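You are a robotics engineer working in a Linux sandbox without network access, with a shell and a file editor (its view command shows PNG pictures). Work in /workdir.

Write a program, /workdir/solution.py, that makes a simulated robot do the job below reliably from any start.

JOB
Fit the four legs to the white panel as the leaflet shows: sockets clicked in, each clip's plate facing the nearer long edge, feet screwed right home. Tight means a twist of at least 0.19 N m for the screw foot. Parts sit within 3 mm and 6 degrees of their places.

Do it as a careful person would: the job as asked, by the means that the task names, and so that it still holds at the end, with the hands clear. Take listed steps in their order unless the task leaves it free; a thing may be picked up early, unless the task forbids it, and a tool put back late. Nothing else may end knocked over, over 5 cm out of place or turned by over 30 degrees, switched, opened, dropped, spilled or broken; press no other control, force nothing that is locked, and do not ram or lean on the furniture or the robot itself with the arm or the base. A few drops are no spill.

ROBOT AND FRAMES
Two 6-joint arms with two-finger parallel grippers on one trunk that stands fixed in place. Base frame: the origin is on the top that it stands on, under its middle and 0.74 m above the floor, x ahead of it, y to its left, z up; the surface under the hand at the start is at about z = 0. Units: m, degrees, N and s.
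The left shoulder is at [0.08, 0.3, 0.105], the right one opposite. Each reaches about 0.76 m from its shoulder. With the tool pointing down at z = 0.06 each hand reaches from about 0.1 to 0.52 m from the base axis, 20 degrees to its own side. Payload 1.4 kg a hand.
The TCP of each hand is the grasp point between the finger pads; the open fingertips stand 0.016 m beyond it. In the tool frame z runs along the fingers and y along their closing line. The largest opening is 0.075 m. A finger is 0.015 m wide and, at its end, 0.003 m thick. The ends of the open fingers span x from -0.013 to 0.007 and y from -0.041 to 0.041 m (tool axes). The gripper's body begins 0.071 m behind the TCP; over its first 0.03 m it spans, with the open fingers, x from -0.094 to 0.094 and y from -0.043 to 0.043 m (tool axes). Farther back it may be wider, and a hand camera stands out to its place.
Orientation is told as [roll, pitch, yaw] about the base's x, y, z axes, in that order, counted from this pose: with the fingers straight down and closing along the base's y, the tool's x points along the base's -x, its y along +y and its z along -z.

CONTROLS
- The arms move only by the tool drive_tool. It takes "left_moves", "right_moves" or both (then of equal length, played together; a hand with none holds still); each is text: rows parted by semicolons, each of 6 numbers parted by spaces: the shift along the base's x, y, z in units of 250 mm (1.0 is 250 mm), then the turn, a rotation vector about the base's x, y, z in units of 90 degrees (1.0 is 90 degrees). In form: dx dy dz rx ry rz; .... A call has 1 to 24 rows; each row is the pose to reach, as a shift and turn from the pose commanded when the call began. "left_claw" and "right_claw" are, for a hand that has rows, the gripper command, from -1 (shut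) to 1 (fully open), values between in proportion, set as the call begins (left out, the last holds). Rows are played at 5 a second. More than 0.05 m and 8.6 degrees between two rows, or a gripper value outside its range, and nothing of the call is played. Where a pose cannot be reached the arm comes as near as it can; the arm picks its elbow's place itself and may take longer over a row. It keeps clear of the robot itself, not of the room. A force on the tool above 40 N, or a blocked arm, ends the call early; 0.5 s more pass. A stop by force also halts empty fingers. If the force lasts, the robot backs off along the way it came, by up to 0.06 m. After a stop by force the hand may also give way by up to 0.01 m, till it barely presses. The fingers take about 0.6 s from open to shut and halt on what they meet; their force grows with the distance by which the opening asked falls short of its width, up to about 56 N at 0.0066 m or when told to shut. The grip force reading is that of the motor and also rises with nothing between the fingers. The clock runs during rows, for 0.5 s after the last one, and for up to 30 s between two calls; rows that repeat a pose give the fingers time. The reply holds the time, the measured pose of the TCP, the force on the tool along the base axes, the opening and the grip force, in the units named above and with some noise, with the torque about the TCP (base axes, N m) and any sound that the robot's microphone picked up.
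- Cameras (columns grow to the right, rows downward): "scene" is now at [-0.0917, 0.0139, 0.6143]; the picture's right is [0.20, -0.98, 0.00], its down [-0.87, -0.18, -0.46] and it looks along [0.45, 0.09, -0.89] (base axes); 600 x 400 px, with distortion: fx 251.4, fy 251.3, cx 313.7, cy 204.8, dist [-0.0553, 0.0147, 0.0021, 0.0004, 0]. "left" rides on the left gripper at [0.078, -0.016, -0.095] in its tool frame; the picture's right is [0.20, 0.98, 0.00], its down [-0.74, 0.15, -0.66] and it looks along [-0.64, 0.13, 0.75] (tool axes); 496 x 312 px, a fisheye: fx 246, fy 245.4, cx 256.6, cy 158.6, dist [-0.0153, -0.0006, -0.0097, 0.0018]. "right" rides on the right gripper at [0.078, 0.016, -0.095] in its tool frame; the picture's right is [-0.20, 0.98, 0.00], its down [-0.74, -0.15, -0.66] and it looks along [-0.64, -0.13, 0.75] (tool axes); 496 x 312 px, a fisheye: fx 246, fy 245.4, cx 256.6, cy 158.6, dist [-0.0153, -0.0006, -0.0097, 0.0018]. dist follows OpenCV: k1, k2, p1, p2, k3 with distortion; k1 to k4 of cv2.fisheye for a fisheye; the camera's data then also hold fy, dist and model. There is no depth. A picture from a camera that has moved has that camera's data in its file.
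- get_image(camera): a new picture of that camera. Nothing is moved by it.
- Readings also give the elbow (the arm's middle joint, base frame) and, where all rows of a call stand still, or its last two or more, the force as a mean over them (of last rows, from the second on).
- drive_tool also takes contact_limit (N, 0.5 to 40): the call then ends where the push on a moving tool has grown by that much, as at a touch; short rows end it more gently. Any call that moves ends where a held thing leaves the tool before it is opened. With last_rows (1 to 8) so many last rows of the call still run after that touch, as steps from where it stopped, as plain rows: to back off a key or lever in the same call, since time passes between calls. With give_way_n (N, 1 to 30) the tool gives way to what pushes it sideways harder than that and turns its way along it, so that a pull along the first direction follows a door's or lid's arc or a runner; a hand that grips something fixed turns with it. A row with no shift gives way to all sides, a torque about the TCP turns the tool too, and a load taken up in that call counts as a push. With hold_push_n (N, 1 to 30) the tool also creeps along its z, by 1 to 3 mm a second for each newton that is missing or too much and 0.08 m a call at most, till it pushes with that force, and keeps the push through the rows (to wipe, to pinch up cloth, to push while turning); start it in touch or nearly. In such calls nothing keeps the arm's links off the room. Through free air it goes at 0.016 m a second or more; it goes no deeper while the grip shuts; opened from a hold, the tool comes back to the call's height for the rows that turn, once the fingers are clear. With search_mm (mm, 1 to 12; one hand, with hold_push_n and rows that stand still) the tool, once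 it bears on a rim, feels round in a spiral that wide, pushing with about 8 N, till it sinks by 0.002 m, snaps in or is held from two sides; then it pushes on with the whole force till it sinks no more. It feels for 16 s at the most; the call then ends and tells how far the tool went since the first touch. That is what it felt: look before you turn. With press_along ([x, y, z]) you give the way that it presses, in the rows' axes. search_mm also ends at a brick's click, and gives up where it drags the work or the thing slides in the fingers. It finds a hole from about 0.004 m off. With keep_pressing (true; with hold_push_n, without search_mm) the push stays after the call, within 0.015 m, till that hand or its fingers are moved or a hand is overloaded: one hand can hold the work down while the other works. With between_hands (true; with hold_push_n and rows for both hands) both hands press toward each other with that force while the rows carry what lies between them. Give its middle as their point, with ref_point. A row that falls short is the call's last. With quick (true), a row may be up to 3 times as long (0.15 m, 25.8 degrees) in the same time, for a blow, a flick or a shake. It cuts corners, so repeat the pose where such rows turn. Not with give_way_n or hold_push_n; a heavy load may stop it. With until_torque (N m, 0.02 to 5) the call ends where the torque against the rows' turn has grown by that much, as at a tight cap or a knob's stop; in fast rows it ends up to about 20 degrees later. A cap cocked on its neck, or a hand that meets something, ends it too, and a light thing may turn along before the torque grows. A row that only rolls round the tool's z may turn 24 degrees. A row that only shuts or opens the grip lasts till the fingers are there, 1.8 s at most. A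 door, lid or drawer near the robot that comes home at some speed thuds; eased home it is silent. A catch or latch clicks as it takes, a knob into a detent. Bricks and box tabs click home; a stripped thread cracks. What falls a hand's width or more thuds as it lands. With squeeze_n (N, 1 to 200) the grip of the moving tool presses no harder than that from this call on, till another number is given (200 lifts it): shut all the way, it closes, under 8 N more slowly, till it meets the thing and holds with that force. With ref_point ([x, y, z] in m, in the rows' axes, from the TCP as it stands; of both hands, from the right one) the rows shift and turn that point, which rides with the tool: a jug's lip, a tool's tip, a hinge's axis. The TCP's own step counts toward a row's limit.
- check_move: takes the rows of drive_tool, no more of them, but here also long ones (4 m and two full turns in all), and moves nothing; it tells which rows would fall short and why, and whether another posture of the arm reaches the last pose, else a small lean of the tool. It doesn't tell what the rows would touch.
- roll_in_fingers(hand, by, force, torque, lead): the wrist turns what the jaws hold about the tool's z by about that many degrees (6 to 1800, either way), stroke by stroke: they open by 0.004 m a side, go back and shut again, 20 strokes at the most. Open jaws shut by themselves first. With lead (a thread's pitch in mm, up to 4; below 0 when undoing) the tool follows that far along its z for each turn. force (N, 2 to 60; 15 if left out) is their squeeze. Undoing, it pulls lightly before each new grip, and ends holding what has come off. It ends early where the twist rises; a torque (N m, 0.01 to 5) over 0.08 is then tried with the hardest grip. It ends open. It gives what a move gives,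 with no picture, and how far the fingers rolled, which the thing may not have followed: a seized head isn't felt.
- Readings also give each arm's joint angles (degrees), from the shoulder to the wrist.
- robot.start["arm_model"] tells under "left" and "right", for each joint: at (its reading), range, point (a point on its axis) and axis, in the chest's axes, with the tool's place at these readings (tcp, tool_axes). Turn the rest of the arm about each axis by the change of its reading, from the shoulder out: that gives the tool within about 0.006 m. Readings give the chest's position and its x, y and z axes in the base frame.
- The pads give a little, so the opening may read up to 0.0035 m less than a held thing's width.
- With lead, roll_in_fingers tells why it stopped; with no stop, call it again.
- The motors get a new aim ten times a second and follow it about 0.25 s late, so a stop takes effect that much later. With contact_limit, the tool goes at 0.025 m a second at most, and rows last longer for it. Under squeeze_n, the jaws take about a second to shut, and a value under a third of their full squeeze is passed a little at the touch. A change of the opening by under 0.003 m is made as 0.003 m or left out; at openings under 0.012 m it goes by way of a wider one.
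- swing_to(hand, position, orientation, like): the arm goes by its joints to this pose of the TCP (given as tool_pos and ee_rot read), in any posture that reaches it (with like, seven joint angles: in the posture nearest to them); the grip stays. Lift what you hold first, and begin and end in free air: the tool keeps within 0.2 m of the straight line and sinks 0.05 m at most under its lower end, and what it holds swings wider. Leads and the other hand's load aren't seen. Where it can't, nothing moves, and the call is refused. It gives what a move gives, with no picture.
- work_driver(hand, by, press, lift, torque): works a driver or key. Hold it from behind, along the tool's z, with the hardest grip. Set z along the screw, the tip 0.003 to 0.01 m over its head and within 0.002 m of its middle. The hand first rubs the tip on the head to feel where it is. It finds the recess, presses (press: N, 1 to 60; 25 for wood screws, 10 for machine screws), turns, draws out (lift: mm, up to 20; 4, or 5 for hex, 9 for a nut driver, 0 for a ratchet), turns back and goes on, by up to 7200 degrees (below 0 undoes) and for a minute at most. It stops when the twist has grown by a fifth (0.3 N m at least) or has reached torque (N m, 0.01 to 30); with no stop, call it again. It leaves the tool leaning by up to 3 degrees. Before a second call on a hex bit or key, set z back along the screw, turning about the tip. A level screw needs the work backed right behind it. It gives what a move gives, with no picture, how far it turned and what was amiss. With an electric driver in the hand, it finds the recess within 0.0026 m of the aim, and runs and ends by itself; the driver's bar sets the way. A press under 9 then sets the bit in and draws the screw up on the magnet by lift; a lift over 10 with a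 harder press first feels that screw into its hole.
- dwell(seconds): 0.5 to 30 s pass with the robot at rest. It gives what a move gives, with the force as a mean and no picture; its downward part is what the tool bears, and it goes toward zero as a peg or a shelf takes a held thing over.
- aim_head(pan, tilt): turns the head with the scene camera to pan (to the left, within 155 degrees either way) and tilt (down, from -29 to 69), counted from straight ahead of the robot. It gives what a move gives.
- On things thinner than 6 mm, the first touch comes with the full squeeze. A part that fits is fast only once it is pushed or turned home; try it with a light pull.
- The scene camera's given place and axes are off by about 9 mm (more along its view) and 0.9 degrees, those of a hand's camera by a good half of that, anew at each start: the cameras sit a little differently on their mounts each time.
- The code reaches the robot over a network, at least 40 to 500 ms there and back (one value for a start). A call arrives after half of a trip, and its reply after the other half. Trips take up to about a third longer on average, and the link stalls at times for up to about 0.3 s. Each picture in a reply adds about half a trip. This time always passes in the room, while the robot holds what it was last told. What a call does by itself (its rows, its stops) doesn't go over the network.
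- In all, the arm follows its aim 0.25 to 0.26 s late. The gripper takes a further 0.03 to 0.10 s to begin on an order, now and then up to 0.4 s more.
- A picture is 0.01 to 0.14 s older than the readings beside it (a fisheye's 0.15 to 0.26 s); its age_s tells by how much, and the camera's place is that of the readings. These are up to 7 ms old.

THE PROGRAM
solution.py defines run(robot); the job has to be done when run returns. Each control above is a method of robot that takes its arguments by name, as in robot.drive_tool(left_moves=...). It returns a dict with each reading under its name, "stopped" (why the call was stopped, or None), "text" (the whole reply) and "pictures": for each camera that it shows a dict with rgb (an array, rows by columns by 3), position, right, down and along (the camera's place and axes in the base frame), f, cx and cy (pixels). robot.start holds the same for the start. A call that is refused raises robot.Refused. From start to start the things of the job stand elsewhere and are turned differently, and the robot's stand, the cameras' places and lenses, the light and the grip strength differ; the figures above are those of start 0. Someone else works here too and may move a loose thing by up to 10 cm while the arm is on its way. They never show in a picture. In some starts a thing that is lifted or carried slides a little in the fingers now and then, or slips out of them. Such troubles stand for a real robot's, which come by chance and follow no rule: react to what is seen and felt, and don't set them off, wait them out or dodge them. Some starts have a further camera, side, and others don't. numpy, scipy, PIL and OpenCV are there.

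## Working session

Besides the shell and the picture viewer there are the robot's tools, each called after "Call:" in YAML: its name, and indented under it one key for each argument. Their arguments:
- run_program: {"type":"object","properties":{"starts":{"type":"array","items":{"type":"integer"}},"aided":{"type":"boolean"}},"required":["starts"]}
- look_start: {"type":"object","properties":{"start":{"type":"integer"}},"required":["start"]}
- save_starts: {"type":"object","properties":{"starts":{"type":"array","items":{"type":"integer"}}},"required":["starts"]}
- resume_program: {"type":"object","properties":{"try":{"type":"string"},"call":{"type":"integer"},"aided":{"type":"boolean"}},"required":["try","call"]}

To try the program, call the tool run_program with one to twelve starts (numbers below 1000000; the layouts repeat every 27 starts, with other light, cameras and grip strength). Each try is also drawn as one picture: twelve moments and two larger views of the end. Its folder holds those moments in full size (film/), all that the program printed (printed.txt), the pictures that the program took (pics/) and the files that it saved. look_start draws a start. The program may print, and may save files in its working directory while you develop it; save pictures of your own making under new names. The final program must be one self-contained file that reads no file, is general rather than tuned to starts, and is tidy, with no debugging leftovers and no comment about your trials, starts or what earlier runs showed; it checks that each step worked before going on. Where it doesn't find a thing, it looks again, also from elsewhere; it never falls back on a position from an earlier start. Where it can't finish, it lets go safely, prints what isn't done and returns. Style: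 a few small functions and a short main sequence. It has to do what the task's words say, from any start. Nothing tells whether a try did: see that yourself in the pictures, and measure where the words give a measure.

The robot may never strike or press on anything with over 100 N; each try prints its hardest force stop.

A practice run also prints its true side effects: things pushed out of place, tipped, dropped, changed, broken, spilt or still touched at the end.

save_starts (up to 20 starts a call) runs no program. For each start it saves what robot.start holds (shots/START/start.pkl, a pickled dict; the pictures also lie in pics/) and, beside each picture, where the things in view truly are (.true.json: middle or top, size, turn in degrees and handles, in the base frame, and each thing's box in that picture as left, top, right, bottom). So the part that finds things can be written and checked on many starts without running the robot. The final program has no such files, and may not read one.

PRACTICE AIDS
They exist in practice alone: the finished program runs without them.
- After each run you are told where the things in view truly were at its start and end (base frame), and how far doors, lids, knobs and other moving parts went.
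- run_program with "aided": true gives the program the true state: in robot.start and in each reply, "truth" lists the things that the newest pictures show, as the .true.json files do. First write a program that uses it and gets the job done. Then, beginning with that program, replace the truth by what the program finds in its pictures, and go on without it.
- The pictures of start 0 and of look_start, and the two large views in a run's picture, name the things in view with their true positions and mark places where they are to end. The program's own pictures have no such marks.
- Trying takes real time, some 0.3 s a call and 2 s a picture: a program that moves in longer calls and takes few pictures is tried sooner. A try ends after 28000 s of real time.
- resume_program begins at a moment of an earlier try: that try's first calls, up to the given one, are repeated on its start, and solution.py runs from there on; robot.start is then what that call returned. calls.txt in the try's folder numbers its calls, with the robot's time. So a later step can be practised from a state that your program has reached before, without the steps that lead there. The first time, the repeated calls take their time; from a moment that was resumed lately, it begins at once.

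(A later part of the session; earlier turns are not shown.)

```bash
cd /workdir && cat src/a_geom.py src/b_view.py src/c_arm.py
```

```text
"""Fits four legs (socket, tube, plinth clip and screw foot) to the white panel."""
import contextlib
import copy

import cv2
import numpy as np
from scipy import ndimage
from scipy.optimize import linear_sum_assignment
from scipy.spatial.transform import Rotation


class Failed(Exception):
    """A step that could not be done."""


# ---------------------------------------------------------------- poses (4 x 4, metres and degrees)

def shift(x=0., y=0., z=0.):
    """The pose that shifts; arrays give a stack of poses."""
    pose = np.tile(np.eye(4), np.broadcast(x, y, z).shape + (1, 1))
    pose[..., 0, 3], pose[..., 1, 3], pose[..., 2, 3] = x, y, z
    return pose


def turn(x=0., y=0., z=0.):
    """The pose that turns by a rotation vector; arrays give a stack of poses."""
    vector = np.stack(np.broadcast_arrays(x, y, z), -1)
    pose = np.tile(np.eye(4), vector.shape[:-1] + (1, 1))
    matrices = Rotation.from_rotvec(vector.reshape(-1, 3), degrees=True).as_matrix()
    pose[..., :3, :3] = matrices.reshape(vector.shape[:-1] + (3, 3))
    return pose


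def place(pose):
    return pose[..., :3, 3]


def apply(pose, points):
    return np.asarray(points) @ pose[..., :3, :3].swapaxes(-1, -2) + pose[..., None, :3, 3]


def turn_between(a, b):
    """The rotation vector, in the base's axes, that leads from pose a to pose b."""
    return Rotation.from_matrix(b[..., :3, :3] @ a[..., :3, :3].swapaxes(-1, -2)).as_rotvec(degrees=True)


def yaw_of(pose):
    return np.degrees(np.arctan2(pose[..., 1, 0], pose[..., 0, 0]))


def norm(vectors):
    return np.linalg.norm(vectors, axis=-1)


def circle(radius, z=0., count=24, start=0, end=360):
    angles = np.radians(np.linspace(start, end, count, endpoint=False))
    return np.stack(np.broadcast_arrays(radius * np.cos(angles), radius * np.sin(angles), z), -1)


def lattice(*axes):
    return np.stack(np.meshgrid(*axes, indexing='ij'), -1).reshape(-1, len(axes))


def solve(residuals, x, rounds=4):
    """Gauss-Newton that discounts outliers. Unknowns and residuals are in units of their expected size."""
    for _ in range(rounds):
        r = residuals(x)
        slopes = np.array([(residuals(x + step) - r) / 1e-3 for step in 1e-3 * np.eye(len(x))])
        weighted = slopes / (1 + (r / 2) ** 2)
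        x = x - np.linalg.solve(weighted @ slopes.T + np.eye(len(x)), weighted @ r + x)
    return x


inv = np.linalg.inv

# ---------------------------------------------------------------- the arms' geometry

FINGERS_DOWN = turn(y=180)
SHOULDERS = {'left': np.array([0.06, 0.3, 0.105]), 'right': np.array([0.06, -0.3, 0.105])}
JOINT_RANGE = np.array([[-146, -88, 2, -88, -88, -118], [146, 118, 175, 88, 88, 118]])
LINKS = [shift(x=0.02), shift(z=0.264), shift(-0.06, 0, 0.245), shift(z=0.074), shift(), shift(0.044, 0, 0.1663)]


def link_poses(side, joints):
    """The poses at the ends of the six links; the last is the tool's."""
    pose, poses = shift(*SHOULDERS[side]), []
    for angle, axis, link in zip(np.moveaxis(joints, -1, 0), 'zyyyxz', LINKS):
        pose = pose @ turn(**{axis: angle}) @ link
        poses.append(pose)
    return poses


def tool_at(side, joints):
    return link_poses(side, joints)[-1]


def joints_for(side, tool):
    """The joint angles for a pose of the tool, or nan where the arm is too short."""
    x, y, z = np.moveaxis(place(tool @ inv(LINKS[-1])) - SHOULDERS[side], -1, 0)
    swing = np.degrees(np.arctan2(y, x))
    wrist = (turn(z=-swing) @ tool)[..., :3, :3]
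    pitch = np.arctan2(wrist[..., 0, 2], wrist[..., 2, 2]) % (2 * np.pi)
    x, z = np.hypot(x, y) - 0.02 - 0.074 * np.sin(pitch), z - 0.074 * np.cos(pitch)
    upper, lower = 0.264, np.hypot(0.06, 0.245)
    cosine = (x * x + z * z - upper ** 2 - lower ** 2) / (2 * upper * lower)
    bend = np.arccos(np.where(abs(cosine) <= 1, cosine, np.nan))
    shoulder = np.arctan2(x, z) - np.arctan2(lower * np.sin(bend), upper + lower * np.cos(bend))
    elbow = bend + np.arctan2(0.06, 0.245)
    return np.degrees(np.stack([np.radians(swing), shoulder, elbow, pitch - shoulder - elbow,
                                -np.arcsin(wrist[..., 1, 2].clip(-1, 1)),
                                np.arctan2(wrist[..., 1, 0], wrist[..., 1, 1])], -1))


def joint_room(joints):
    """Degrees left to the nearest end of a joint's range."""
    return np.nan_to_num(np.minimum(joints - JOINT_RANGE[0], JOINT_RANGE[1] - joints).min(-1), nan=-99)


# ---------------------------------------------------------------- pictures

RED, BLUE = 0, 2


def sample(image, pixels):
    return ndimage.map_coordinates(image, [pixels[..., 1], pixels[..., 0]], order=1, mode='nearest')


def given_pose(picture):
    pose = shift(*picture['position'])
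    pose[:3, :3] = np.transpose([picture['right'], picture['down'], picture['along']])
    return pose


class View:
    """A picture with its lens, its pose and a map of the pixels that show the room."""

    def __init__(self, picture, pose):
        self.lens, self.pose = picture, pose
        self.mingled = ()  # the kinds of part that are not seen against wood
        self.rgb = cv2.GaussianBlur(picture['rgb'].astype(np.float32), (0, 0), 0.7)
        rows, columns = np.indices(self.rgb.shape[:2])
        self.free = np.zeros(rows.shape, np.uint8)
        self.free[3:-3, 3:-3] = 1
        if picture['model'] == 'fisheye':
            self.free[np.hypot(columns - picture['cx'], rows - picture['cy']) > 1.03 * picture['f']] = 0

    def project(self, points, pose=None):
        x, y, z = np.moveaxis(apply(inv(self.pose if pose is None else pose), points), -1, 0)
        k, radius = self.lens['dist'], np.hypot(x, y) + 1e-9
        if self.lens['model'] == 'fisheye':
            angle = np.minimum(np.arctan2(radius, z), 1.4)
            scale = angle * np.polyval([k[3], k[2], k[1], k[0], 1], angle ** 2) / radius
            x, y = x * scale, y * scale
        else:
            z = np.maximum(z, radius / 5)
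            x, y, r2 = x / z, y / z, (radius / z) ** 2
            scale = np.polyval([k[4], k[1], k[0], 1], r2) + 2 * (k[2] * y + k[3] * x)
            x, y = x * scale + k[3] * r2, y * scale + k[2] * r2
        return np.stack([self.lens['cx'] + self.lens['f'] * x, self.lens['cy'] + self.lens['fy'] * y], -1)

    def shows(self, pixels):
        return sample(self.free, pixels) > 0

    def hide(self, points, margin=3):
        """Rules out the pixels of a convex body."""
        hull = cv2.convexHull(np.int32(self.project(points).round()))
        cv2.fillConvexPoly(self.free, hull, 0)
        cv2.polylines(self.free, [hull], True, 0, 2 * margin)

    def rise(self, dark, light, channel):
        """The rise in brightness from some pixels to others, and their mean brightness."""
        if channel is None:
            (red, _), (blue, level) = self.rise(dark, light, RED), self.rise(dark, light, BLUE)
            return np.hypot(red, blue), level
        dark, light = sample(self.rgb[..., channel], dark), sample(self.rgb[..., channel], light)
        return light - dark, (light + dark) / 2

    def edges(self, points, outwards, along, reach, channel):
        """Seeks a rise in a channel (None: any change) across an outline: gives pixels, normals and rises."""
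        pixels = self.project(points)
        tangents = self.project(points + 1e-4 * along) - pixels
        normals = tangents[:, ::-1] * [1, -1] / (norm(tangents)[:, None] + 1e-12)
        normals *= np.sign(((self.project(points + 1e-4 * outwards) - pixels) * normals).sum(1))[:, None]
        steps = np.arange(-reach - 1, reach + 1.1, 0.5)
        across = pixels[:, None] + steps[:, None] * normals[:, None]
        rises = self.rise(across[:, :-2], across[:, 2:], channel)[0]
        best = rises[:, 1:-1].argmax(1) + 1
        before, peak, after = (rises[np.arange(len(best)), best + k] for k in (-1, 0, 1))
        offsets = steps[best + 1] + 0.25 * np.clip((before - after) / (before - 2 * peak + after - 1e-6), -2, 2)
        found = pixels + offsets[:, None] * normals
        sure = self.shows(pixels) & self.shows(found) & (peak >= np.maximum(before, after))
        return found, normals, peak * sure


# ---------------------------------------------------------------- the arms

OPEN = 0.075
FINGER = [(0.016, -0.001, 0.003), (0, -0.015, 0.005), (-0.02, -0.035, 0.011), (-0.04, -0.06, 0.018),
          (-0.055, -0.095, 0.026), (-0.085, -0.095, 0.028)]  # cross sections: z, back edge, thickness
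STIFFNESS = np.array([80, 80, 80, 10, 10, 10])  # N m per radian
MOST_LEAD = np.array([9.2, 9.2, 9.2, 16, 16, 16])  # with a joint's aim farther ahead, the arm may count as blocked
FRICTION = np.array([0.2, 0.35, 0.5, 0.3, 0.3, 0.3])  # how far each joint trails its aim
BACKLASH = np.array([0.14, 0.01, 0.01, 0.02, 0.05, 0.05])  # play that the readings do not show
SMALL_TURNS = turn(*np.transpose(sorted(lattice(*[np.arange(-7.5, 8, 1.5)] * 3), key=norm)))


def box(xs, ys, zs):
    return lattice(xs, ys, zs)


def hand_blocks(width):
    """The fingers and their slide as convex blocks in the tool's frame."""
    blocks = [box([-0.095, 0.007], [-0.045, 0.045], [-0.085, -0.07])]
    for side in (-1, 1):
        cuts = [box([back, 0.007], side * (width / 2 + np.array([0, thick])), [z]) for z, back, thick in FINGER]
        blocks += [np.vstack(pair) for pair in zip(cuts, cuts[1:])]
    return blocks


def gravity_load(joints):
    """The torque that the arm's own weight puts on each joint."""
    shoulder, elbow, wrist = np.moveaxis(np.sin(np.radians(np.cumsum(joints[..., 1:4], -1) - [0, 14, 0])), -1, 0)
    loads = np.cumsum([1.6 * wrist, 5.1 * elbow, 8.4 * shoulder], 0)[::-1]
    return np.stack([0 * wrist, *loads, 0 * wrist, 0 * wrist], -1)


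def strain(lead):
    return (abs(lead) / MOST_LEAD).max(-1)


class Arm:
    """One arm. Its poses are true ones: the readings corrected by the calibration."""

    def __init__(self, robot, side):
        self.robot, self.side, self.sign = robot, side, np.sign(SHOULDERS[side][1])
        self.offsets, self.sag, self.play = np.zeros((3, 6))
        self.joints = self.held = None
        self.base, self.clicks, self.adrift = np.eye(4), 0, False
        self.read(robot.start)
        self.aim = self.joints
        self.mount = self.given_mount = inv(tool_at(side, self.joints)) @ given_pose(robot.start['pictures'][side])

    def read(self, reply):
        reading = shift(*reply[self.side + '_tool_pos'])
        reading[:3, :3] = Rotation.from_euler('xyz', reply[self.side + '_ee_rot'], degrees=True).as_matrix()
        joints = joints_for(self.side, reading @ FINGERS_DOWN)
        if self.joints is not None:
            self.play = np.clip(self.play + joints - self.joints, -BACKLASH, BACKLASH)
        self.joints, self.reply = joints, reply
        self.width = reply[self.side + '_grip_width']
        self.force, self.torque = (np.array(reply[self.side + name]) for name in ('_wrist_force', '_torque'))
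        heard = ' '.join(line for line in reply['text'].splitlines() if line.startswith('heard'))
        self.clicks += ('snap' in heard) - ('pop' in heard)
        return reply

    def links(self, joints):
        return [self.base @ link for link in link_poses(self.side, joints + self.offsets + self.sag * gravity_load(joints))]

    def true_tool(self, joints):
        return self.links(joints)[-1]

    @property
    def tool(self):
        return self.true_tool(self.joints - self.play)

    def readings_for(self, tool):
        joints = joints_for(self.side, inv(self.base) @ tool) - self.offsets
        return joints - self.sag * gravity_load(joints - self.sag * gravity_load(joints))

    def drive(self, aims, width=None, **options):
        """One call through the given joint aims; tells whether it got to the end."""
        start, poses = tool_at(self.side, self.aim), tool_at(self.side, np.array(aims))
        rows = np.hstack([(place(poses) - place(start)) / 0.25, turn_between(start, poses) / 90])
        options[self.side + '_moves'] = '; '.join(' '.join('%.6f' % value for value in row) for row in rows)
        if width is not None:
            options[self.side + '_claw'] = float(np.clip(2 * width / OPEN - 1, -1, 1))
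        self.aim = aims[-1]
        reply = self.read(self.robot.drive_tool(**options))
        TRACE(self, len(aims))
        slack = strain(self.aim - self.joints) > 0.85 and norm(self.force) < 14  # a block after the last row is not told
        if slack and not reply['stopped']: DEBUG('!! silent')  # DEBUG
        short = slack or bool(reply['stopped']) or 'out of reach' in reply['text']
        if short or self.adrift:
            self.anchor()
        return not short

    def anchor(self):
        """After a stop the robot's aim is unknown, until a swing to where the arm stands sets it anew."""
        position, orientation, like = (list(self.reply[self.side + name]) for name in ('_tool_pos', '_ee_rot', '_joint angles'))
        try:
            self.adrift = bool(self.read(self.robot.swing_to(hand=self.side, position=position, orientation=orientation, like=like))['stopped'])
        except self.robot.Refused as trouble:
            DEBUG('!! anchor refused', trouble)
            self.adrift = True
        self.aim = self.joints

    def follow(self, path, step=0.04):
        """Goes through a list of joint angles; tells whether it got to the end."""
        if joint_room(np.array(path)).min() < -6:
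            raise Failed('a pose is out of the %s arm\'s reach' % self.side)
        corners = np.vstack([self.aim, np.clip(path, *JOINT_RANGE)])
        fine = np.vstack([np.linspace(a, b, 40) for a, b in zip(corners, corners[1:])])
        poses = tool_at(self.side, fine)
        steps = np.maximum(norm(np.diff(place(poses), axis=0)) / step, norm(turn_between(poses[:-1], poses[1:])) / 7)
        way = np.r_[0, np.cumsum(steps)]
        marks = np.linspace(0, way[-1], int(way[-1]) + 2)[1:]
        aims = np.transpose([np.interp(marks, way, column) for column in fine.T])
        return all(self.drive(aims[first:first + 24]) for first in range(0, len(aims), 24))

    def step_to(self, tool):
        """A short move that allows for the joints' friction. At the end of a joint's range the tool leans a little."""
        goals = self.readings_for(tool @ SMALL_TURNS)
        error = goals[(joint_room(goals) > 1).argmax()] - (self.joints - self.play)
        way = np.sign(error) * (abs(error) > 0.06)
        return self.follow([self.aim + way * (abs(error) + np.maximum(0, 0.6 * FRICTION - way * (self.aim - self.joints)))])

    def slide_to(self, tool, step=0.012):
        """Goes straight to a pose, step by step; tells whether nothing held it up."""
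        start, way, turned = self.tool, place(tool) - place(self.tool), turn_between(self.tool, tool)
        for part in np.linspace(0, 1, 2 + int(max(norm(way) / step, norm(turned) / 4)))[1:]:
            pose = turn(*part * turned) @ start
            pose[:3, 3] = place(start) + part * way
            stepped = self.step_to(pose)
            lag, push = np.array([place(pose) - place(self.tool), -self.force]) @ way / (norm(way) + 1e-9)
            if not stepped or lag > (0.0015 if push > 18 else 0.004 + step / 5):
                return False
        return True

    def settle(self, tool, within=0.0007, tries=6):
        for _ in range(tries):
            if norm(place(self.tool) - place(tool)) < within and norm(turn_between(self.tool, tool)) < 1:
                break
            self.step_to(tool)

    def lead(self, joints, point, force, moment=0):
        """How far the aims must lead the joints for a force at a point, and a moment."""
        links = self.links(joints)
        pivots = [SHOULDERS[self.side]] + [place(link) for link in links]
        return np.degrees(np.stack([(link[..., :3, axis] * (np.cross(point - pivot, force) + moment)).sum(-1)
                                    for link, pivot, axis in zip(links, pivots, (2, 1, 1, 1, 0, 2))], -1) / STIFFNESS)

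    def push(self, force):
        """Presses the held part down from where it stands."""
        return self.follow([self.joints + self.lead(self.joints, place(self.tool @ self.held.pose), [0, 0, -force])], 0.008)

    def grip(self, width, squeeze=200):
        self.drive([self.aim], width, squeeze_n=squeeze)

    def hide_in(self, view):
        for block in hand_blocks(self.width):
            view.hide(apply(self.tool, block))

    def look(self, whole=False):
        """A view from the hand's camera; the fingers are ruled out unless the whole is asked for."""
        self.drive([self.aim])
        view = View(self.robot.get_image(camera=self.side)['pictures'][self.side], self.tool @ self.mount)
        view.joints = self.joints - self.play
        view.tool, view.width = self.tool, self.width  # DEBUG
        if not whole:
            self.hide_in(view)
        return view
```

```bash
cd /workdir && cat src/d_room.py src/e_cal.py
```

```text
# ---------------------------------------------------------------- keeping clear of things

def block(x, y, top, half_x=0., half_y=0., radius=0., yaw=0.):
    """An obstacle: an upright box with rounded corners that stands on the table."""
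    return [x, y, top, half_x, half_y, radius, np.radians(yaw)]


def gaps(points, blocks):
    """The distance from each point to the nearest obstacle; below 0 inside."""
    x, y, z = np.moveaxis(np.asarray(points, np.float32), -1, 0)
    nearest = z
    for x0, y0, top, half_x, half_y, radius, yaw in np.array(blocks, np.float32):
        a = abs((x - x0) * np.cos(yaw) + (y - y0) * np.sin(yaw)) - half_x
        b = abs((y - y0) * np.cos(yaw) - (x - x0) * np.sin(yaw)) - half_y
        aside, above = np.sqrt(a.clip(0) ** 2 + b.clip(0) ** 2) - radius, z - top
        nearest = np.minimum(nearest, np.sqrt(aside.clip(0) ** 2 + above.clip(0) ** 2)
                             + np.maximum(aside, above).clip(None, 0))
    return nearest


def balls(start, end, radius, count):
    return np.c_[np.linspace(start, end, count), np.full(count, radius)]


def finger_balls(width):
    """The fingers as balls (x, y, z, radius) in the tool's frame."""
    rows = []
    for side in (-1, 1):
        for z, back, thick in FINGER[:5]:
            y, count = side * (width + thick) / 2, 2 + int((0.007 - back) / 0.02)
            rows.append(balls([0.007 - thick / 2, y, z], [back + thick / 2, y, z], thick / 2, count))
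    return np.vstack(rows)


def body_balls(side):
    """The rest of the hand, with its camera."""
    camera = [0.08, -0.016 * np.sign(SHOULDERS[side][1]), -0.1]
    return np.vstack([balls([x, -0.032, -0.084], [x, 0.032, -0.084], 0.014, 4) for x in (-0.005, -0.03, -0.058, -0.083)]
                     + [balls([-0.044, 0, -0.11], [-0.044, 0, -0.2], 0.036, 4),
                        balls([0.01, 0, -0.107], camera, 0.01, 4), balls(camera, camera, 0.022, 1)])


ARM_BALLS = {1: balls([0, 0, -0.1], [0, 0, 0], 0.05, 2), 2: balls([0, 0, -0.2], [0, 0, 0], 0.04, 5),
             3: balls([0, 0, 0], [-0.06, 0, 0], 0.038, 3)}  # by link
STANDS = [block(0, 0, 0.7, radius=0.045)] + [block(x, y, top, *size) for x, y, _ in SHOULDERS.values()
                                             for top, size in ((0.14, (0.015, 0.01, 0.035)), (0.02, (0.036, 0.1)))]
RACK_TOP = 0.026
RACKS = block(0.3, 0.1, RACK_TOP + 0.001, 1, 1)  # they look like the table, so they are taken to be everywhere


def ball_gaps(poses, shape, blocks):
    return (gaps(apply(poses, shape[:, :3]), blocks) - shape[:, 3]).min(-1)


def self_gap(arm, joints, width):
    """How far the hand stays from where the robot would stop it, to keep it off its own body."""
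    links, (x, y, _) = link_poses(arm.side, joints), SHOULDERS[arm.side]
    finger = np.array([[0, 0.002, 0.004, 0.061], [-0.009, 0.006, -0.058, 0.077], [-0.074, 0.006, -0.063, 0.078]])
    finger[:, 1] += width / 2
    hand = np.vstack([finger, finger * [1, -1, 1, 1], [0.087, -0.018 * arm.sign, -0.112, 0.069],
                      [-0.045, 0, -0.188, 0.089], [-0.031, 0, -0.067, 0.103]])
    points = apply(links[-1], hand[:, :3])
    upper_arm = np.moveaxis(apply(links[1], [[0, 0, -0.264], [-0.036, 0, 0]])[..., None, :], -3, 0)
    stand, pole = np.array([[[x, y - 0.072, 0.035], [x, y + 0.072, 0.035]], [[0.02, 0, 0], [-0.17, 0, 0.5]]])
    nearest = np.inf
    for (start, end), slack in (upper_arm, 0), (stand, 0.006), (pole, 0):
        part = (((points - start) * (end - start)).sum(-1) / norm(end - start) ** 2).clip(0, 1)
        nearest = np.minimum(nearest, norm(points - start - part[..., None] * (end - start)) + slack)
    wrist_out = place(inv(links[0]) @ links[3])[..., 0] - 0.01  # over the shoulder's axis the arm would spin round
    return np.minimum((nearest - hand[:, 3]).min(-1), wrist_out)


def clearance(arm, joints, blocks, width=OPEN, load=None):
    """How far the arm, and the balls of its load, stay from the obstacles."""
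    links = arm.links(joints)
    fingers = np.vstack([finger_balls(width)] + ([] if load is None else [load]))
    return np.min([self_gap(arm, joints, width), ball_gaps(links[-1], fingers, blocks + STANDS),
                   ball_gaps(links[-1], body_balls(arm.side), blocks + STANDS + [RACKS])]
                  + [ball_gaps(links[k], link, blocks + STANDS[:1]) for k, link in ARM_BALLS.items()], 0)


def plan_way(arm, goal, blocks, load=None):
    """Joint angles that lead to the goal through free air. From both ends, random ways grow toward postures with the
    hand raised and drawn in, until two of them can be joined."""
    ends, random = np.array([arm.joints, goal]), np.random.default_rng(0)
    room, tips = clearance(arm, ends, blocks, arm.width, load), place(tool_at(arm.side, ends))

    def free(starts, stops):
        steps = np.linspace(starts, stops, 17)
        wanted = (room - 0.002 + 0.2 * norm(place(tool_at(arm.side, steps))[..., None, :] - tips)).min(-1)
        return (clearance(arm, steps, blocks, arm.width, load) >= wanted.clip(None, 0.025)).all(0)

    def grown(ways):
        ways = ways[random.integers(len(ways), size=200)]
        last = ways[:, -1]
        drawn_in = random.normal(last * [1, 0, 0, 0, 0, 1] + [0, -38, 115, 50, 0, 0], [30, 18, 25, 35, 22, 60])
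        stops = last + (np.clip(drawn_in, *(JOINT_RANGE + [[4], [-4]])) - last) * random.random((200, 1)) ** 2
        longer, good = np.concatenate([ways, stops[:, None]], 1), free(last, stops)
        return longer[np.resize(good.nonzero()[0], 200)] if good.any() else np.concatenate([ways, last[:, None]], 1)

    out, back = ends[:, None, None]
    for depth in range(8):
        ways = np.concatenate([out, back[:, ::-1]], 1)
        ways = ways[np.argsort((abs(np.diff(ways, axis=1)) @ [2, 2, 2, 1, 1, 0.5]).sum(1))]
        for group in np.array_split(ways, len(ways) // 25 + 1):
            joined = free(group[:, depth], group[:, depth + 1])
            if joined.any():
                return group[joined.argmax(), 1:]
        out, back = grown(out), grown(back)
    raise Failed('no free way for the %s arm' % arm.side)


# ---------------------------------------------------------------- the panel, and calibration on it

PANEL_TOP, PANEL_HALF = 0.018, (0.12, 0.15)
HOLES = np.array([[0.07, -0.1, 0], [0.07, 0.1, 0], [-0.07, -0.1, 0], [-0.07, 0.1, 0]])
HOLE_RADIUS = 0.0073
CELL = 0.004
MAP = lattice(np.arange(-0.12, 0.72, CELL), np.arange(-0.68, 0.96, CELL)).reshape(210, -1, 2)


def map_points(z):
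    return np.dstack([MAP, np.full(MAP.shape[:2], z)]).reshape(-1, 3)


def from_above(view, z):
    """The view's colours on a level map at height z, and the cells that it shows."""
    pixels = view.project(map_points(z)).reshape(MAP.shape).astype(np.float32)
    return cv2.remap(view.rgb, pixels, None, cv2.INTER_LINEAR), view.shows(pixels)


def head_view(robot, pan, tilt):
    robot.aim_head(pan=pan, tilt=tilt)
    picture = robot.get_image(camera='scene')['pictures']['scene']
    return View(picture, given_pose(picture))


def find_panel(view):
    """The rough pose of the white oblong with wood around it, or None."""
    rgb, seen = from_above(view, PANEL_TOP)
    blue = rgb[..., BLUE] / (rgb[..., RED] + 1)
    wood = np.median(blue[seen & (MAP[..., 0] > 0) & (MAP[..., 0] < 0.45) & (abs(MAP[..., 1]) < 0.5)])
    white = np.float32(seen & (blue > 1.35 * wood) & (rgb[..., RED] > 0.6 * np.median(rgb[seen][:, RED])))
    cells = np.c_[lattice(*[np.arange(-50, 51) * CELL] * 2), np.zeros(101 ** 2)]
    fits = []
    for yaw in range(-20, 21, 2):
        beyond = (abs(apply(turn(z=-yaw), cells)[:, :2]) - PANEL_HALF).max(1).reshape(101, 101)
        inside, around = (beyond < 0) & (beyond > -0.03), (beyond > 0) & (beyond < 0.025)
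        score = cv2.filter2D(white, -1, inside / inside.sum() - around / around.sum(), borderType=cv2.BORDER_CONSTANT)
        fits.append((score.max(), yaw, *MAP.reshape(-1, 2)[score.argmax()]))
    score, yaw, x, y = max(fits)
    return shift(x, y, PANEL_TOP) @ turn(z=yaw) if score > 0.5 else None


def panel_outline(panel, eye):
    """Points on the holes' rims and the panel's edges, with the ways to the white side and along them."""
    rim = circle(1, count=16)
    points, inwards = [hole + HOLE_RADIUS * rim for hole in HOLES], [rim] * 4
    for axis, sign in (0, 1), (0, -1), (1, 1), (1, -1):
        out, along = sign * np.eye(3)[axis], np.eye(3)[1 - axis]
        steps = np.linspace(0.03, PANEL_HALF[1 - axis] - 0.01, 10)
        if axis == 1 or (place(inv(panel) @ eye) - PANEL_HALF[axis] * out) @ out < 0:  # the long sides are white too
            points.append(PANEL_HALF[axis] * out + np.r_[steps, -steps][:, None] * along)
            inwards.append(np.tile(-out, (20, 1)))
    return np.vstack(points), np.vstack(inwards), np.cross(np.vstack(inwards), [0, 0, 1])


def panel_edges(view, panel, reach):
    """Measures the panel's outline: points in its frame, the pixels where they show and the normals there."""
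    points, inwards, along = panel_outline(panel, view.pose)
    rotation = panel[:3, :3].T
    found, normals, rise = view.edges(apply(panel, points), inwards @ rotation, along @ rotation, reach, BLUE)
    return points[rise > 8], found[rise > 8], normals[rise > 8]


def panel_holes(view, panel, reach):
    """As panel_edges, for the holes' middles alone, which can be told from much farther off."""
    blue = view.rgb[..., BLUE]
    around = cv2.morphologyEx(blue, cv2.MORPH_CLOSE, cv2.getStructuringElement(cv2.MORPH_ELLIPSE, (29, 29)))
    _, labels, stats, middles = cv2.connectedComponentsWithStats(np.uint8(blue < 0.72 * around))
    spots = [np.full(2, -999.)]
    for k, (_, _, width, height, area) in enumerate(stats):
        if 12 < area < 600 and area > 0.55 * width * height:
            ring = sample(blue, middles[k] + circle(max(width, height) / 2 + 4)[:, :2])
            if ring.std() < 0.08 * ring.mean() and ring.mean() > np.percentile(blue, 60):
                spots.append(middles[k])
    spots, expected = np.array(spots), view.project(apply(panel, HOLES))
    slides = (spots[:, None] - expected).reshape(-1, 2)
    misses = norm(expected[:, None] + slides[:, None, None] - spots)
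    best = np.argmin(misses.min(2).clip(0, 15).sum(1) + 10 * (norm(slides) / reach) ** 2)
    met = misses[best].min(1) < 15
    met &= met.sum() >= 3
    found = spots[misses[best].argmin(1)[met]]
    return np.repeat(HOLES[met], 2, 0), np.repeat(found, 2, 0), np.tile(np.eye(2), (met.sum(), 1))


def fingertips(arm, views):
    """The tips of the open fingers in the tool's frame, and their pixels: what stays dark in all views."""
    tips = np.array([[0.005, side * (OPEN / 2 + 0.0014), 0.015] for side in (-1, 1)])
    still, pixels = np.percentile([view.rgb[..., RED] for view in views], 70, axis=0).astype(np.float32), []
    for corner in np.int32(views[0].project(tips, arm.given_mount)) - [45, 30]:
        patch = cv2.resize(still[corner[1]:corner[1] + 80, corner[0]:corner[0] + 90], None, fx=4, fy=4)
        labels = ndimage.label(patch < (np.percentile(patch[-20:], 10) + np.percentile(patch[:160], 60)) / 2)[0]
        rows, columns = np.nonzero(labels == np.bincount(labels[-1])[1:].argmax() + 1)
        pixels.append(corner + np.array([columns[rows < rows.min() + 8].mean(), rows.min() - 0.5]) / 4 - 0.375)
    return tips, np.array(pixels)


def calibration_postures(arm, panel, blocks, lens, random, count=9):
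    """Postures, as unlike as may be, from which the hand's camera sees all four holes."""
    bearing = np.degrees(np.arctan2(*(place(panel) - SHOULDERS[arm.side])[1::-1]))
    joints = random.uniform([bearing - 60, -35, 30, 30, -40, -105], [bearing + 60, 50, 130, 84, 40, 105], (40000, 6))
    joints = joints[gravity_load(joints)[:, 1] > 1]  # with less load, the shoulder falls through its play
    cameras = tool_at(arm.side, joints) @ arm.given_mount
    pixels = lens.project(apply(panel, HOLES), cameras)
    roomy = ndimage.distance_transform_edt(lens.free) > 12
    good = sample(np.uint8(roomy), pixels).all(1) & (place(cameras)[:, 2] < 0.3)
    good &= norm(place(cameras) - place(panel)) < 0.42
    joints = joints[good]
    joints = joints[clearance(arm, joints, blocks) > 0.03]
    if len(joints) < count:
        raise Failed('the %s hand has no view of the panel' % arm.side)
    chosen = [np.argmin(norm(joints - arm.joints))]
    while len(chosen) < count:
        chosen.append(norm((joints[:, None] - joints[chosen]) / joints.std(0)).min(1).argmax())
    return sorted(joints[chosen], key=lambda q: q[5])


def calibrate(views, rough):
    """Fits each arm's joint offsets, sag and camera mount to its views of the panel; gives the panel's pose,
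    or None where the views do not agree."""
    tips = {arm: fingertips(arm, views[arm]) for arm in views}

    def adopt(x):
        for arm, own in zip(views, x[3:].reshape(-1, 20)):
            arm.offsets = own[:6] * [1.5, 0.7, 1, 2, 2, 3.5]
            arm.sag = np.r_[0, [0.03, 0.09, 0.15] + own[6:9] * [0.03, 0.06, 0.12], 0, 0]
            arm.mount = arm.given_mount @ shift(*own[9:12] * 0.004) @ turn(*own[12:15] * 0.5)
            stand = shift(*SHOULDERS[arm.side])
            arm.base = stand @ shift(*own[15:18] * 0.003) @ turn(*own[18:] * 0.5 - [0, 0.5]) @ inv(stand)
            for view, tool in zip(views[arm], arm.true_tool(np.array([view.joints for view in views[arm]]))):
                view.pose = tool @ arm.mount
        return shift(*x[:2] * 0.01) @ rough @ turn(z=x[2] * 2)

    def residuals(x):
        panel = adopt(x)
        misses = [((view.project(apply(panel, points)) - found) * normals).sum(1) / noise for view, points, found, normals in marks]
        for arm, (points, found) in tips.items():
            misses += [(views[arm][0].project(points, arm.mount) - found).ravel() / 2] * 40
        return np.concatenate(misses)

    x = np.zeros(3 + 20 * len(views))
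    for measure, reach, noise in (panel_holes, 40, 8), (panel_holes, 15, 2), (panel_edges, 4, 1), (panel_edges, 2, 1):
        panel = adopt(x)
        marks = [(view, *measure(view, panel, reach)) for arm in views for view in views[arm]]
        x = solve(residuals, x)
    misses = abs(residuals(x))
    DUMP('cal', dict(rough=rough, mounts=[arm.given_mount for arm in views], views=[[slim(v) for v in views[arm]] for arm in views]))  # DEBUG
    DEBUG('cal', np.median(misses) * noise, len(misses), place(adopt(x)), x[2] * 2, x[3:].reshape(-1, 20).round(1), misses[-164:-156] * 2)
    agreed = np.median(misses) < 1 and len(misses) > 50 * len(marks)
    panel = adopt(x * agreed)
    return panel if agreed else None
```

```bash
cd /workdir && cat src/f_parts.py src/g_grasp.py src/h_survey.py
```

```text
# ---------------------------------------------------------------- the parts and their outlines

# A part's frame has its origin in the middle of its lower end and z along its axis; a clip's plate faces +x.
PROFILES = {'socket': [[(0.007, 0), (0.007, 0.012)], [(0.0268, 0.0125), (0.0268, 0.016)], [(0.0196, 0.016), (0.0196, 0.04)]],
            'tube': [[(0.0158, 0), (0.0158, 0.095)]],
            'clip': [[(0.0205, 0), (0.0205, 0.018)]],
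            'foot': [[(0.0105, 0), (0.0105, 0.024)], [(0.0256, 0.024), (0.0256, 0.0355), (0.023, 0.038)]]}  # convex pieces: (radius, z)
HEIGHT = {'panel': 0, 'socket': 0.04, 'tube': 0.095, 'clip': 0.018, 'foot': 0.038}
TIPPED = {'socket': 33, 'tube': 90, 'foot': 58}  # how far a part leans once it has tipped over
LEAST_SCORE = {'socket': 0.32, 'tube': 0.32, 'clip': 0.4, 'foot': 0.32}  # the share of its outline that has to show
MOUTH = {'socket': 0.017, 'tube': 0.0122}
CLIP = np.vstack([circle(0.0166, 0, 15, 0, 161), circle(0.0205, 0, 14, 150, 12),  # half of its cross section
                  [[0.0205, 0.006, 0], [0.026, 0.006, 0], [0.026, 0.022, 0], [0.03, 0.022, 0]]])


def sides(corners, spacing=0.004):
    """Points along a line of corners, and its direction at each."""
    steps = np.diff(corners, axis=0)
    counts = np.maximum(1, np.round(norm(steps) / spacing)).astype(int)
    side = np.repeat(np.arange(len(steps)), counts)
    parts = (np.cumsum(counts)[side] - np.arange(len(side)) - 0.5) / counts[side]
    return np.array([corners[side] + parts[:, None] * steps[side], (steps / norm(steps)[:, None])[side]])


def silhouette(kind, eye):
    """The outline of a round part as seen from a point in its frame."""
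    sight = ([0, 0, HEIGHT[kind] / 2] - eye) / norm([0, 0, HEIGHT[kind] / 2] - eye)
    across = np.linalg.svd([sight])[2][1:].T

    def flat(points):
        return np.float32((points - eye) @ across / ((points - eye) @ sight)[:, None])

    pieces = [np.vstack([circle(radius, z, 40) for radius, z in piece]) for piece in PROFILES[kind]]
    hulls = [piece[cv2.convexHull(flat(piece), returnPoints=False).ravel()] for piece in pieces]
    outline = []
    for hull in hulls:
        points, along = sides(np.vstack([hull, hull[:1]]))
        outwards = np.cross(along, points - eye)
        outwards *= np.sign(((points - hull.mean(0)) * outwards).sum(1))[:, None] / norm(outwards)[:, None]
        others = [flat(other) for other in hulls if other is not hull]
        bare = [all(cv2.pointPolygonTest(other, spot, False) < 0 for other in others) for spot in flat(points).tolist()]
        outline.append(np.array([points, outwards, along])[:, bare])
    return np.concatenate(outline, 1)


def clip_outline(eye, top_only):
    """The edges of a clip that show from a point in its frame."""
    section, top = np.vstack([CLIP, CLIP[::-1] * [1, -1, 1]]), [0, 0, HEIGHT['clip']]
    points, along = sides(section + top)
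    if top_only:
        return points, np.cross(along, [0, 0, 1]), along
    uprights = [corner + [[0, 0, 0], top] for side in (-1, 1) for corner in CLIP[[14, 15, -2, -1]] * [1, side, 1]]
    points, along = np.concatenate([sides(line, 0.003) for line in [section + top, section + [0, 0, 0.0005]] + uprights], 1)
    solid = cv2.erode(cv2.fillPoly(np.zeros((400, 400), np.uint8), [np.int32(section[:, :2] / 0.0002 + 200)], 1), None)
    rays = points + np.linspace(0, 1, 25)[:, None, None] * (eye - points) * (top[2] - points[:, 2:]) / (eye[2] - points[:, 2:])
    hidden = sample(solid, rays / 0.0002 + 200).any(0)
    return np.array([points, np.cross(along, points - eye), along])[:, ~hidden]


def outline(kind, eye, over_wood):
    """Points where a part shows an edge, the ways to its brighter side, and the ways along it."""
    top = HEIGHT[kind]
    if kind == 'panel':
        return panel_outline(np.eye(4), shift(*eye))
    if kind == 'clip':
        return clip_outline(eye, over_wood)
    edges = silhouette(kind, eye)
    if kind == 'foot' or eye[2] < top + 0.03:
        return edges
    rim = circle(1, 0, 24)
    mouth = np.array([MOUTH[kind] * rim + [0, 0, top], rim, np.cross(rim, [0, 0, 1])])
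    if kind == 'tube':  # its top is a bright ring
        ring = np.array([0.0153 * rim + [0, 0, top], -rim, np.cross(rim, [0, 0, 1])])
        edges = np.concatenate([edges[:, edges[0, :, 2] < top - 0.002], ring[:, rim @ eye > 0.03]], 1)
    return np.concatenate([edges, mouth], 1)


def outline_in(view, kind, pose):
    points, outwards, along = outline(kind, place(inv(pose) @ view.pose), kind not in view.mingled)
    return points, outwards @ pose[:3, :3].T, along @ pose[:3, :3].T


def channel_of(view, kind):
    """Wood is less blue than the panel or a clip, and redder than the rest; against other things any change will do."""
    return None if kind in view.mingled else BLUE if kind in ('panel', 'clip') else RED


def contrast(views, kind, pose, slides, blur=2.5):
    """How well the views show the part's outline at the pose, for each of some slides of it."""
    total, count = 0, 0
    for view in views:
        points, outwards, _ = outline_in(view, kind, pose)
        points = apply(pose, points)
        pixels = view.project(points)
        normals = view.project(points + 1e-4 * outwards) - pixels
        normals *= blur / (norm(normals)[:, None] + 1e-12)
        pixels = view.project(points + slides[:, None])
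        rise, level = view.rise(pixels - normals, pixels + normals, channel_of(view, kind))
        seen = view.shows(pixels + normals) & view.shows(pixels - normals)
        total = total + (np.clip(rise / (level + 10) / (0.35 if kind == 'clip' else 0.6), -1, 1) * seen).sum(1)
        count = count + 0.7 * seen.sum(1) + 0.3 * len(points)
    return total / count


def refine(views, kind, pose, freedom, reaches=(6, 3, 2)):
    """Fits the part's outline to the edges in the views; freedom holds the expected shifts and turns."""
    middle = shift(z=HEIGHT[kind] / 2)
    free = np.nonzero(freedom)[0]

    def moved(x):
        change = np.zeros(6)
        change[free] = x[:len(free)] * np.array(freedom)[free]
        return shift(*change[:3]) @ pose @ middle @ turn(*change[3:]) @ inv(middle)

    def residuals(x):
        now, slips = moved(x), np.r_[x[len(free):], 0, 0].reshape(-1, 2) * 0.7
        return np.concatenate([((view.project(apply(now, points)) + slip - found) * normals).sum(1)
                               for slip, (view, points, found, normals) in zip(slips, marks)]) / (0.35 * reach)

    x = np.zeros(len(free) + 2 * len(views) - 2)  # all views but the last may be a little off
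    for reach in reaches:
        marks, now, count = [], moved(x), 0
        for view in views:
            points, outwards, along = outline_in(view, kind, now)
            found, normals, rise = view.edges(apply(now, points), outwards, along, reach + (view is not views[-1]),
                                              channel_of(view, kind))
            marks.append((view, points[rise > 4], found[rise > 4], normals[rise > 4]))
            count += 0.7 * view.shows(found).sum() + 0.3 * len(points)
        x = solve(residuals, x, 3)
    return moved(x), (1 / (1 + residuals(x) ** 2)).sum() / count


def best(fits):
    return max(fits, key=lambda fit: fit[1])


def loose_turns(kind, pose):
    """How far a loose part may be turned from a guess."""
    return [8, 8, 0] if kind == 'socket' or pose[2, 2] < 0.99 else {'tube': [1, 1, 0], 'clip': [3, 3, 8], 'foot': [3, 3, 0]}[kind]


def find_part(views, kind, near, reach=0.02):
    """The pose of a part that lies near a point, and how much of its outline the views bear out."""
    steps = np.arange(-reach, reach + 1e-6, 0.0025 if kind == 'clip' else 0.004)
    slides = lattice(steps, steps, [0] if kind == 'clip' else [-0.008, 0, 0.008])
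    if kind == 'clip':
        turns = turn(z=np.arange(0, 360, 12))
    else:
        turns = turn(*np.vstack([np.zeros(3), circle(TIPPED[kind], count=TIPPED[kind] // 4)]).T)
        if kind == 'tube':  # its height tells whether it stands or lies
            turns = turns[:1] if near[2] > 0.035 else turns[1:]
    guesses = []
    for turned in turns:
        pose = shift(*near) @ turned @ shift(z=-HEIGHT[kind] / 2)
        scores = contrast(views, kind, pose, slides)
        guesses.append((scores.max(), shift(*slides[scores.argmax()]) @ pose))
    guesses.sort(key=lambda guess: -guess[0])
    return best(refine(views, kind, pose, [0.005] * 3 + loose_turns(kind, pose), (5, 4, 3, 2)) for _, pose in guesses[:3])


# ---------------------------------------------------------------- choosing a grasp

GRIP_WIDTH = {'socket': 0.039, 'tube': 0.032, 'clip': 0.041, 'foot': 0.051}
TIP_HEIGHT = {'socket': 0.023, 'tube': 0.075, 'clip': 0.006, 'foot': 0.028}  # of the fingertips on the part
LEANS = np.arange(-45, 66, 5)
SPINS = np.arange(0, 360, 10)
LIFT = 0.045
BACK = 0.05
BEHIND_POLE = -105  # the left arm's swing from which the camera's pole is in its way
NO_FORCE, DOWN = np.array([[0, 0, 0], [0, 0, -1]])


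class Part:
    def __init__(self, kind, pose, origin=None):
        self.kind, self.pose, self.origin = kind, pose, origin

    @property
    def middle(self):
        return place(self.pose @ shift(z=HEIGHT[self.kind] / 2))

    def blocks(self):
        if self.kind == 'clip':
            x, y, top = place(self.pose @ shift(0.028, 0, 0.018))
            return [block(x, y, top, 0.002, 0.022, yaw=yaw_of(self.pose)),
                    block(*place(self.pose @ shift(z=0.018)), radius=0.021)]
        lean = np.hypot(*self.pose[:2, 2])
        return [block(*place(self.pose @ shift(z=z)) + [0, 0, lean * radius], radius=radius)
                for (_, low), (radius, high), *_ in PROFILES[self.kind] for z in np.arange(high, low, -0.02 / (lean + 0.01))]

    def balls(self):
        ends = apply(self.pose, [[0, 0, min(0.016, HEIGHT[self.kind] / 2)], [0, 0, HEIGHT[self.kind] - 0.012]])
        return balls(*ends, {'clip': 0.034, 'tube': 0.018}.get(self.kind, 0.028), 5)

    def hide_in(self, view, lowest=0):
        for piece in PROFILES[self.kind]:
            view.hide(apply(self.pose, np.vstack([circle(radius, max(z, lowest)) for radius, z in piece])))
        if self.kind == 'clip':
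            view.hide(apply(self.pose, box([0.026, 0.03], [-0.022, 0.022], [0, 0.018])))


def grasps(kind):
    """Poses of the tool in a part's frame, by lean and by spin about its axis."""
    leans, spins = LEANS[:, None], SPINS[None]
    deeper = np.where(kind == 'tube', 0.01, 0.) + 0 * leans
    on_axis = shift(-0.002 + 0.004 * (leans < 0), 0, deeper - 0.015)
    return turn(z=spins) @ shift(z=TIP_HEIGHT[kind] + deeper) @ turn(y=-leans) @ FINGERS_DOWN @ on_axis


def opening(kind):
    return min(GRIP_WIDTH[kind] + 0.018, OPEN)


def backed(tool, by):
    return tool @ shift(z=-by)


def risks(arm, tools, blocks, width, force=NO_FORCE, slack=0):
    """How awkward it is to pass through each list of tool poses, and push at the first; inf where it cannot be done.
    Slack takes so many degrees and millimetres off the margins."""
    joints = arm.readings_for(np.stack(tools))
    able = joint_room(joints).min(0) > 3 - slack
    risk = np.full(able.shape, np.inf)
    if able.any():
        joints = joints[:, able]
        pressing = joints[0] + arm.lead(joints[0], place(tools[0][able]), force)
        room = np.minimum(joint_room(joints).min(0), joint_room(pressing) + 2)
        free = np.minimum(clearance(arm, joints, blocks, width).min(0), self_gap(arm, pressing, width - 0.018))
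        awkward = (joints[0, :, 4] / 50) ** 2 + (joints[0, :, 5] / 100) ** 2 + (np.ptp(joints, axis=0).max(1) / 40) ** 4
        awkward += 2 * (gravity_load(joints[0])[:, 1] < 0.5) + (norm(pressing - joints[0]) / 20) ** 2
        awkward += ((strain(pressing - joints[0]) - 1).clip(0) / 0.13) ** 2
        awkward += 8 * np.exp(-free / 0.004) + 4 * np.exp(-room / 5) + 3 * (arm.sign * joints[0, :, 0] < BEHIND_POLE)
        risk[able] = np.where((free > -0.001 * (1 + slack)) & (room > 3 - slack), awkward, np.inf)
    return risk


def grasp_risks(arm, kind, pose, blocks, lift=LIFT, back=BACK, force=NO_FORCE):
    """The risk of each grasp of a part at a pose, with the ways straight up and straight back from there."""
    tools = pose @ grasps(kind)
    aside = abs((SPINS + 90) % 180 - 90) * (kind == 'clip')  # the fingers must miss both a clip's plate and its gap
    risk = np.full(tools.shape[:2], np.inf)
    tools = tools[:, aside <= 20]
    way = [tools, shift(z=lift / 2) @ tools, shift(z=lift) @ tools] + [backed(tools, back / k) for k in (1, 2) if back]
    risk[:, aside <= 20] = risks(arm, way, blocks, opening(kind), force)
    lowest = apply(pose @ grasps(kind), finger_balls(opening(kind))[:, :3])[..., 2].min(-1)
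    dip = min(RACK_TOP, place(pose @ shift(z=TIP_HEIGHT[kind]))[2]) - lowest  # a low finger may meet a rack
    return risk + (aside / 25) ** 2 + ((LEANS[:, None] - 15) / 35) ** 2 + (dip.clip(0) / 0.006) ** 2


def paired(kind, pick, put):
    """The risks of picking a part up and putting it down; a round part may be put down at any spin."""
    return pick + (put if kind == 'clip' else put.min(1, keepdims=True))


# ---------------------------------------------------------------- surveying the table

TABLE = (MAP[..., 0] > -0.08) & (MAP[..., 0] < 0.56) & (MAP[..., 1] > -0.56) & (MAP[..., 1] < 0.86)


def colours(view, z):
    """Maps of the cells at height z that the view shows as wood, as black, as grey and as white."""
    rgb, seen = from_above(view, z)
    blue, red = (rgb[..., BLUE] + 4) / (rgb[..., RED] + 4), rgb[..., RED]
    blue = blue / np.percentile(blue[seen & TABLE], 25)
    red = red / np.median(red[seen & TABLE & (blue < 1.15)])
    black = red < 0.42 + 0.6 * np.clip(blue - 1, 0, 0.3)
    wood = ~black & (blue < 1.25)
    grey = ~black & (blue > 1.55) & (red < 1.1)
    return np.float32([wood, black, grey, ~wood & ~black & ~grey]) * seen


def oblong(half, middle=(0, 0), yaw=0):
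    """How far the cells of a filter lie outside an oblong."""
    cells = np.c_[lattice(*[np.arange(-65, 66) * CELL] * 2), np.zeros(131 ** 2)]
    return (abs(apply(turn(z=-yaw), cells)[:, :2] - middle) - half).max(1).reshape(131, 131)


def find_leaflet(views, panel):
    """The leaning leaflet as obstacles, found by its lower edge."""
    wood, *others = sum(colours(view, 0) for view in views)
    paper = (sum(others) - wood) / (sum(others) + wood + 1)
    paper[gaps(map_points(0.01), panel_blocks(panel)).reshape(paper.shape) < 0] = 0
    fits = []
    for yaw in range(-30, 31, 2):
        beyond = oblong((0.02, 0.21), (0.02, 0), yaw)
        inside, around = beyond < 0, (beyond > 0) & (oblong((0.03, 0.25), (0, 0), yaw) < 0)
        score = cv2.filter2D(paper, -1, inside / inside.sum() - around / around.sum(), borderType=cv2.BORDER_CONSTANT)
        score[MAP[..., 0] < panel[0, 3] + PANEL_HALF[0]] = 0
        fits.append((score.max(), yaw, *MAP.reshape(-1, 2)[score.argmax()]))
    score, yaw, x, y = max(fits)
    DEBUG('leaflet', score, yaw, place(shift(x, y) @ turn(z=yaw) @ shift(0.0965)))
    if score < 0.5:
        raise Failed('the leaflet is not to be seen')
    return [block(*place(shift(x, y) @ turn(z=yaw) @ shift(0.15 + z / 2))[:2], z + 0.055, 0.155, 0.215, yaw=yaw)
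            for z in np.arange(0, 0.25, 0.055)]


def panel_blocks(panel):
    yaw = yaw_of(panel)
    clamps = apply(panel, [[0, side * (PANEL_HALF[1] + 0.014), 0] for side in (-1, 1)])
    return [block(*place(panel), *PANEL_HALF, yaw=yaw)] + [block(x, y, *size, yaw=yaw) for x, y, _ in clamps
                                                           for size in ((0.024, 0.013, 0.026), (0.031, 0.008, 0.008))]


def peaks(share, least, open_cells):
    """The places where a map has its highest values."""
    share = share * open_cells
    tops = (share == ndimage.maximum_filter(share, 13)) & (share > least)
    return MAP[tops][np.argsort(-share[tops])]


def best_views(views, point):
    """The three views that show most of a point's surroundings from nearest."""
    def worth(view):
        return view.shows(view.project(circle(0.025) + point)).mean() ** 2 / norm(place(view.pose) - point)

    return sorted(views, key=worth)[-3:]


def likely_parts(views, fixed):
    """Parts fitted to the black and the grey patches that lie clear of the fixed things, each with its score."""
    open_cells = TABLE & (gaps(map_points(0.01), fixed + STANDS).reshape(TABLE.shape) > 0.008)
    wood, black, grey, white = sum(colours(view, 0.035) for view in views)
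    sites = [(kind, [*spot, z]) for kind, z in (('tube', 0.048), ('tube', 0.02), ('socket', 0.028), ('foot', 0.02)) for spot in
             peaks(cv2.GaussianBlur(black / (black + 2 * wood + white + 0.5), (0, 0), 2), 0.4, open_cells)]
    for z in 0.01, 0.01 + RACK_TOP:
        wood, black, grey, white = sum(colours(view, z + 0.003) for view in views)
        sites += [('clip', [*spot, z]) for spot in
                  peaks(cv2.GaussianBlur(grey / (grey + black + wood + white + 0.5), (0, 0), 4), 0.1, open_cells)]
    fits = [(kind, *find_part(best_views(views, middle), kind, middle, 0.02 if kind == 'clip' else 0.012)) for kind, middle in sites]
    return [(Part(kind, pose), score) for kind, pose, score in fits if score > LEAST_SCORE[kind]]


def loose_parts(views, fixed, wanted):
    """Shares the wanted kinds out among the things that the views show, since some kinds look much alike."""
    things = {}
    for part, score in sorted(likely_parts(views, fixed), key=lambda fit: -fit[1]):
        thing = next((other for other in things if gaps(part.middle * [1, 1, 0] + [0, 0, 0.015], other.blocks()) < 0.01), part)
        things.setdefault(thing, {}).setdefault(part.kind, (part, score))
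    fits = [[thing.get(kind, (None, 0)) for kind in wanted] for thing in things.values()]
    scores = np.reshape([score for row in fits for _, score in row], (len(fits), len(wanted)))
    for r, c in zip(*linear_sum_assignment(-scores)):  # DEBUG
        if fits[r][c][0]: DEBUG('site', wanted[c], fits[r][c][1], {k: round(float(v[1]), 2) for k, v in list(things.values())[r].items()}, TRUE(fits[r][c][0]))  # DEBUG
    return [fits[row][column][0] for row, column in zip(*linear_sum_assignment(-scores)) if scores[row, column]]
```

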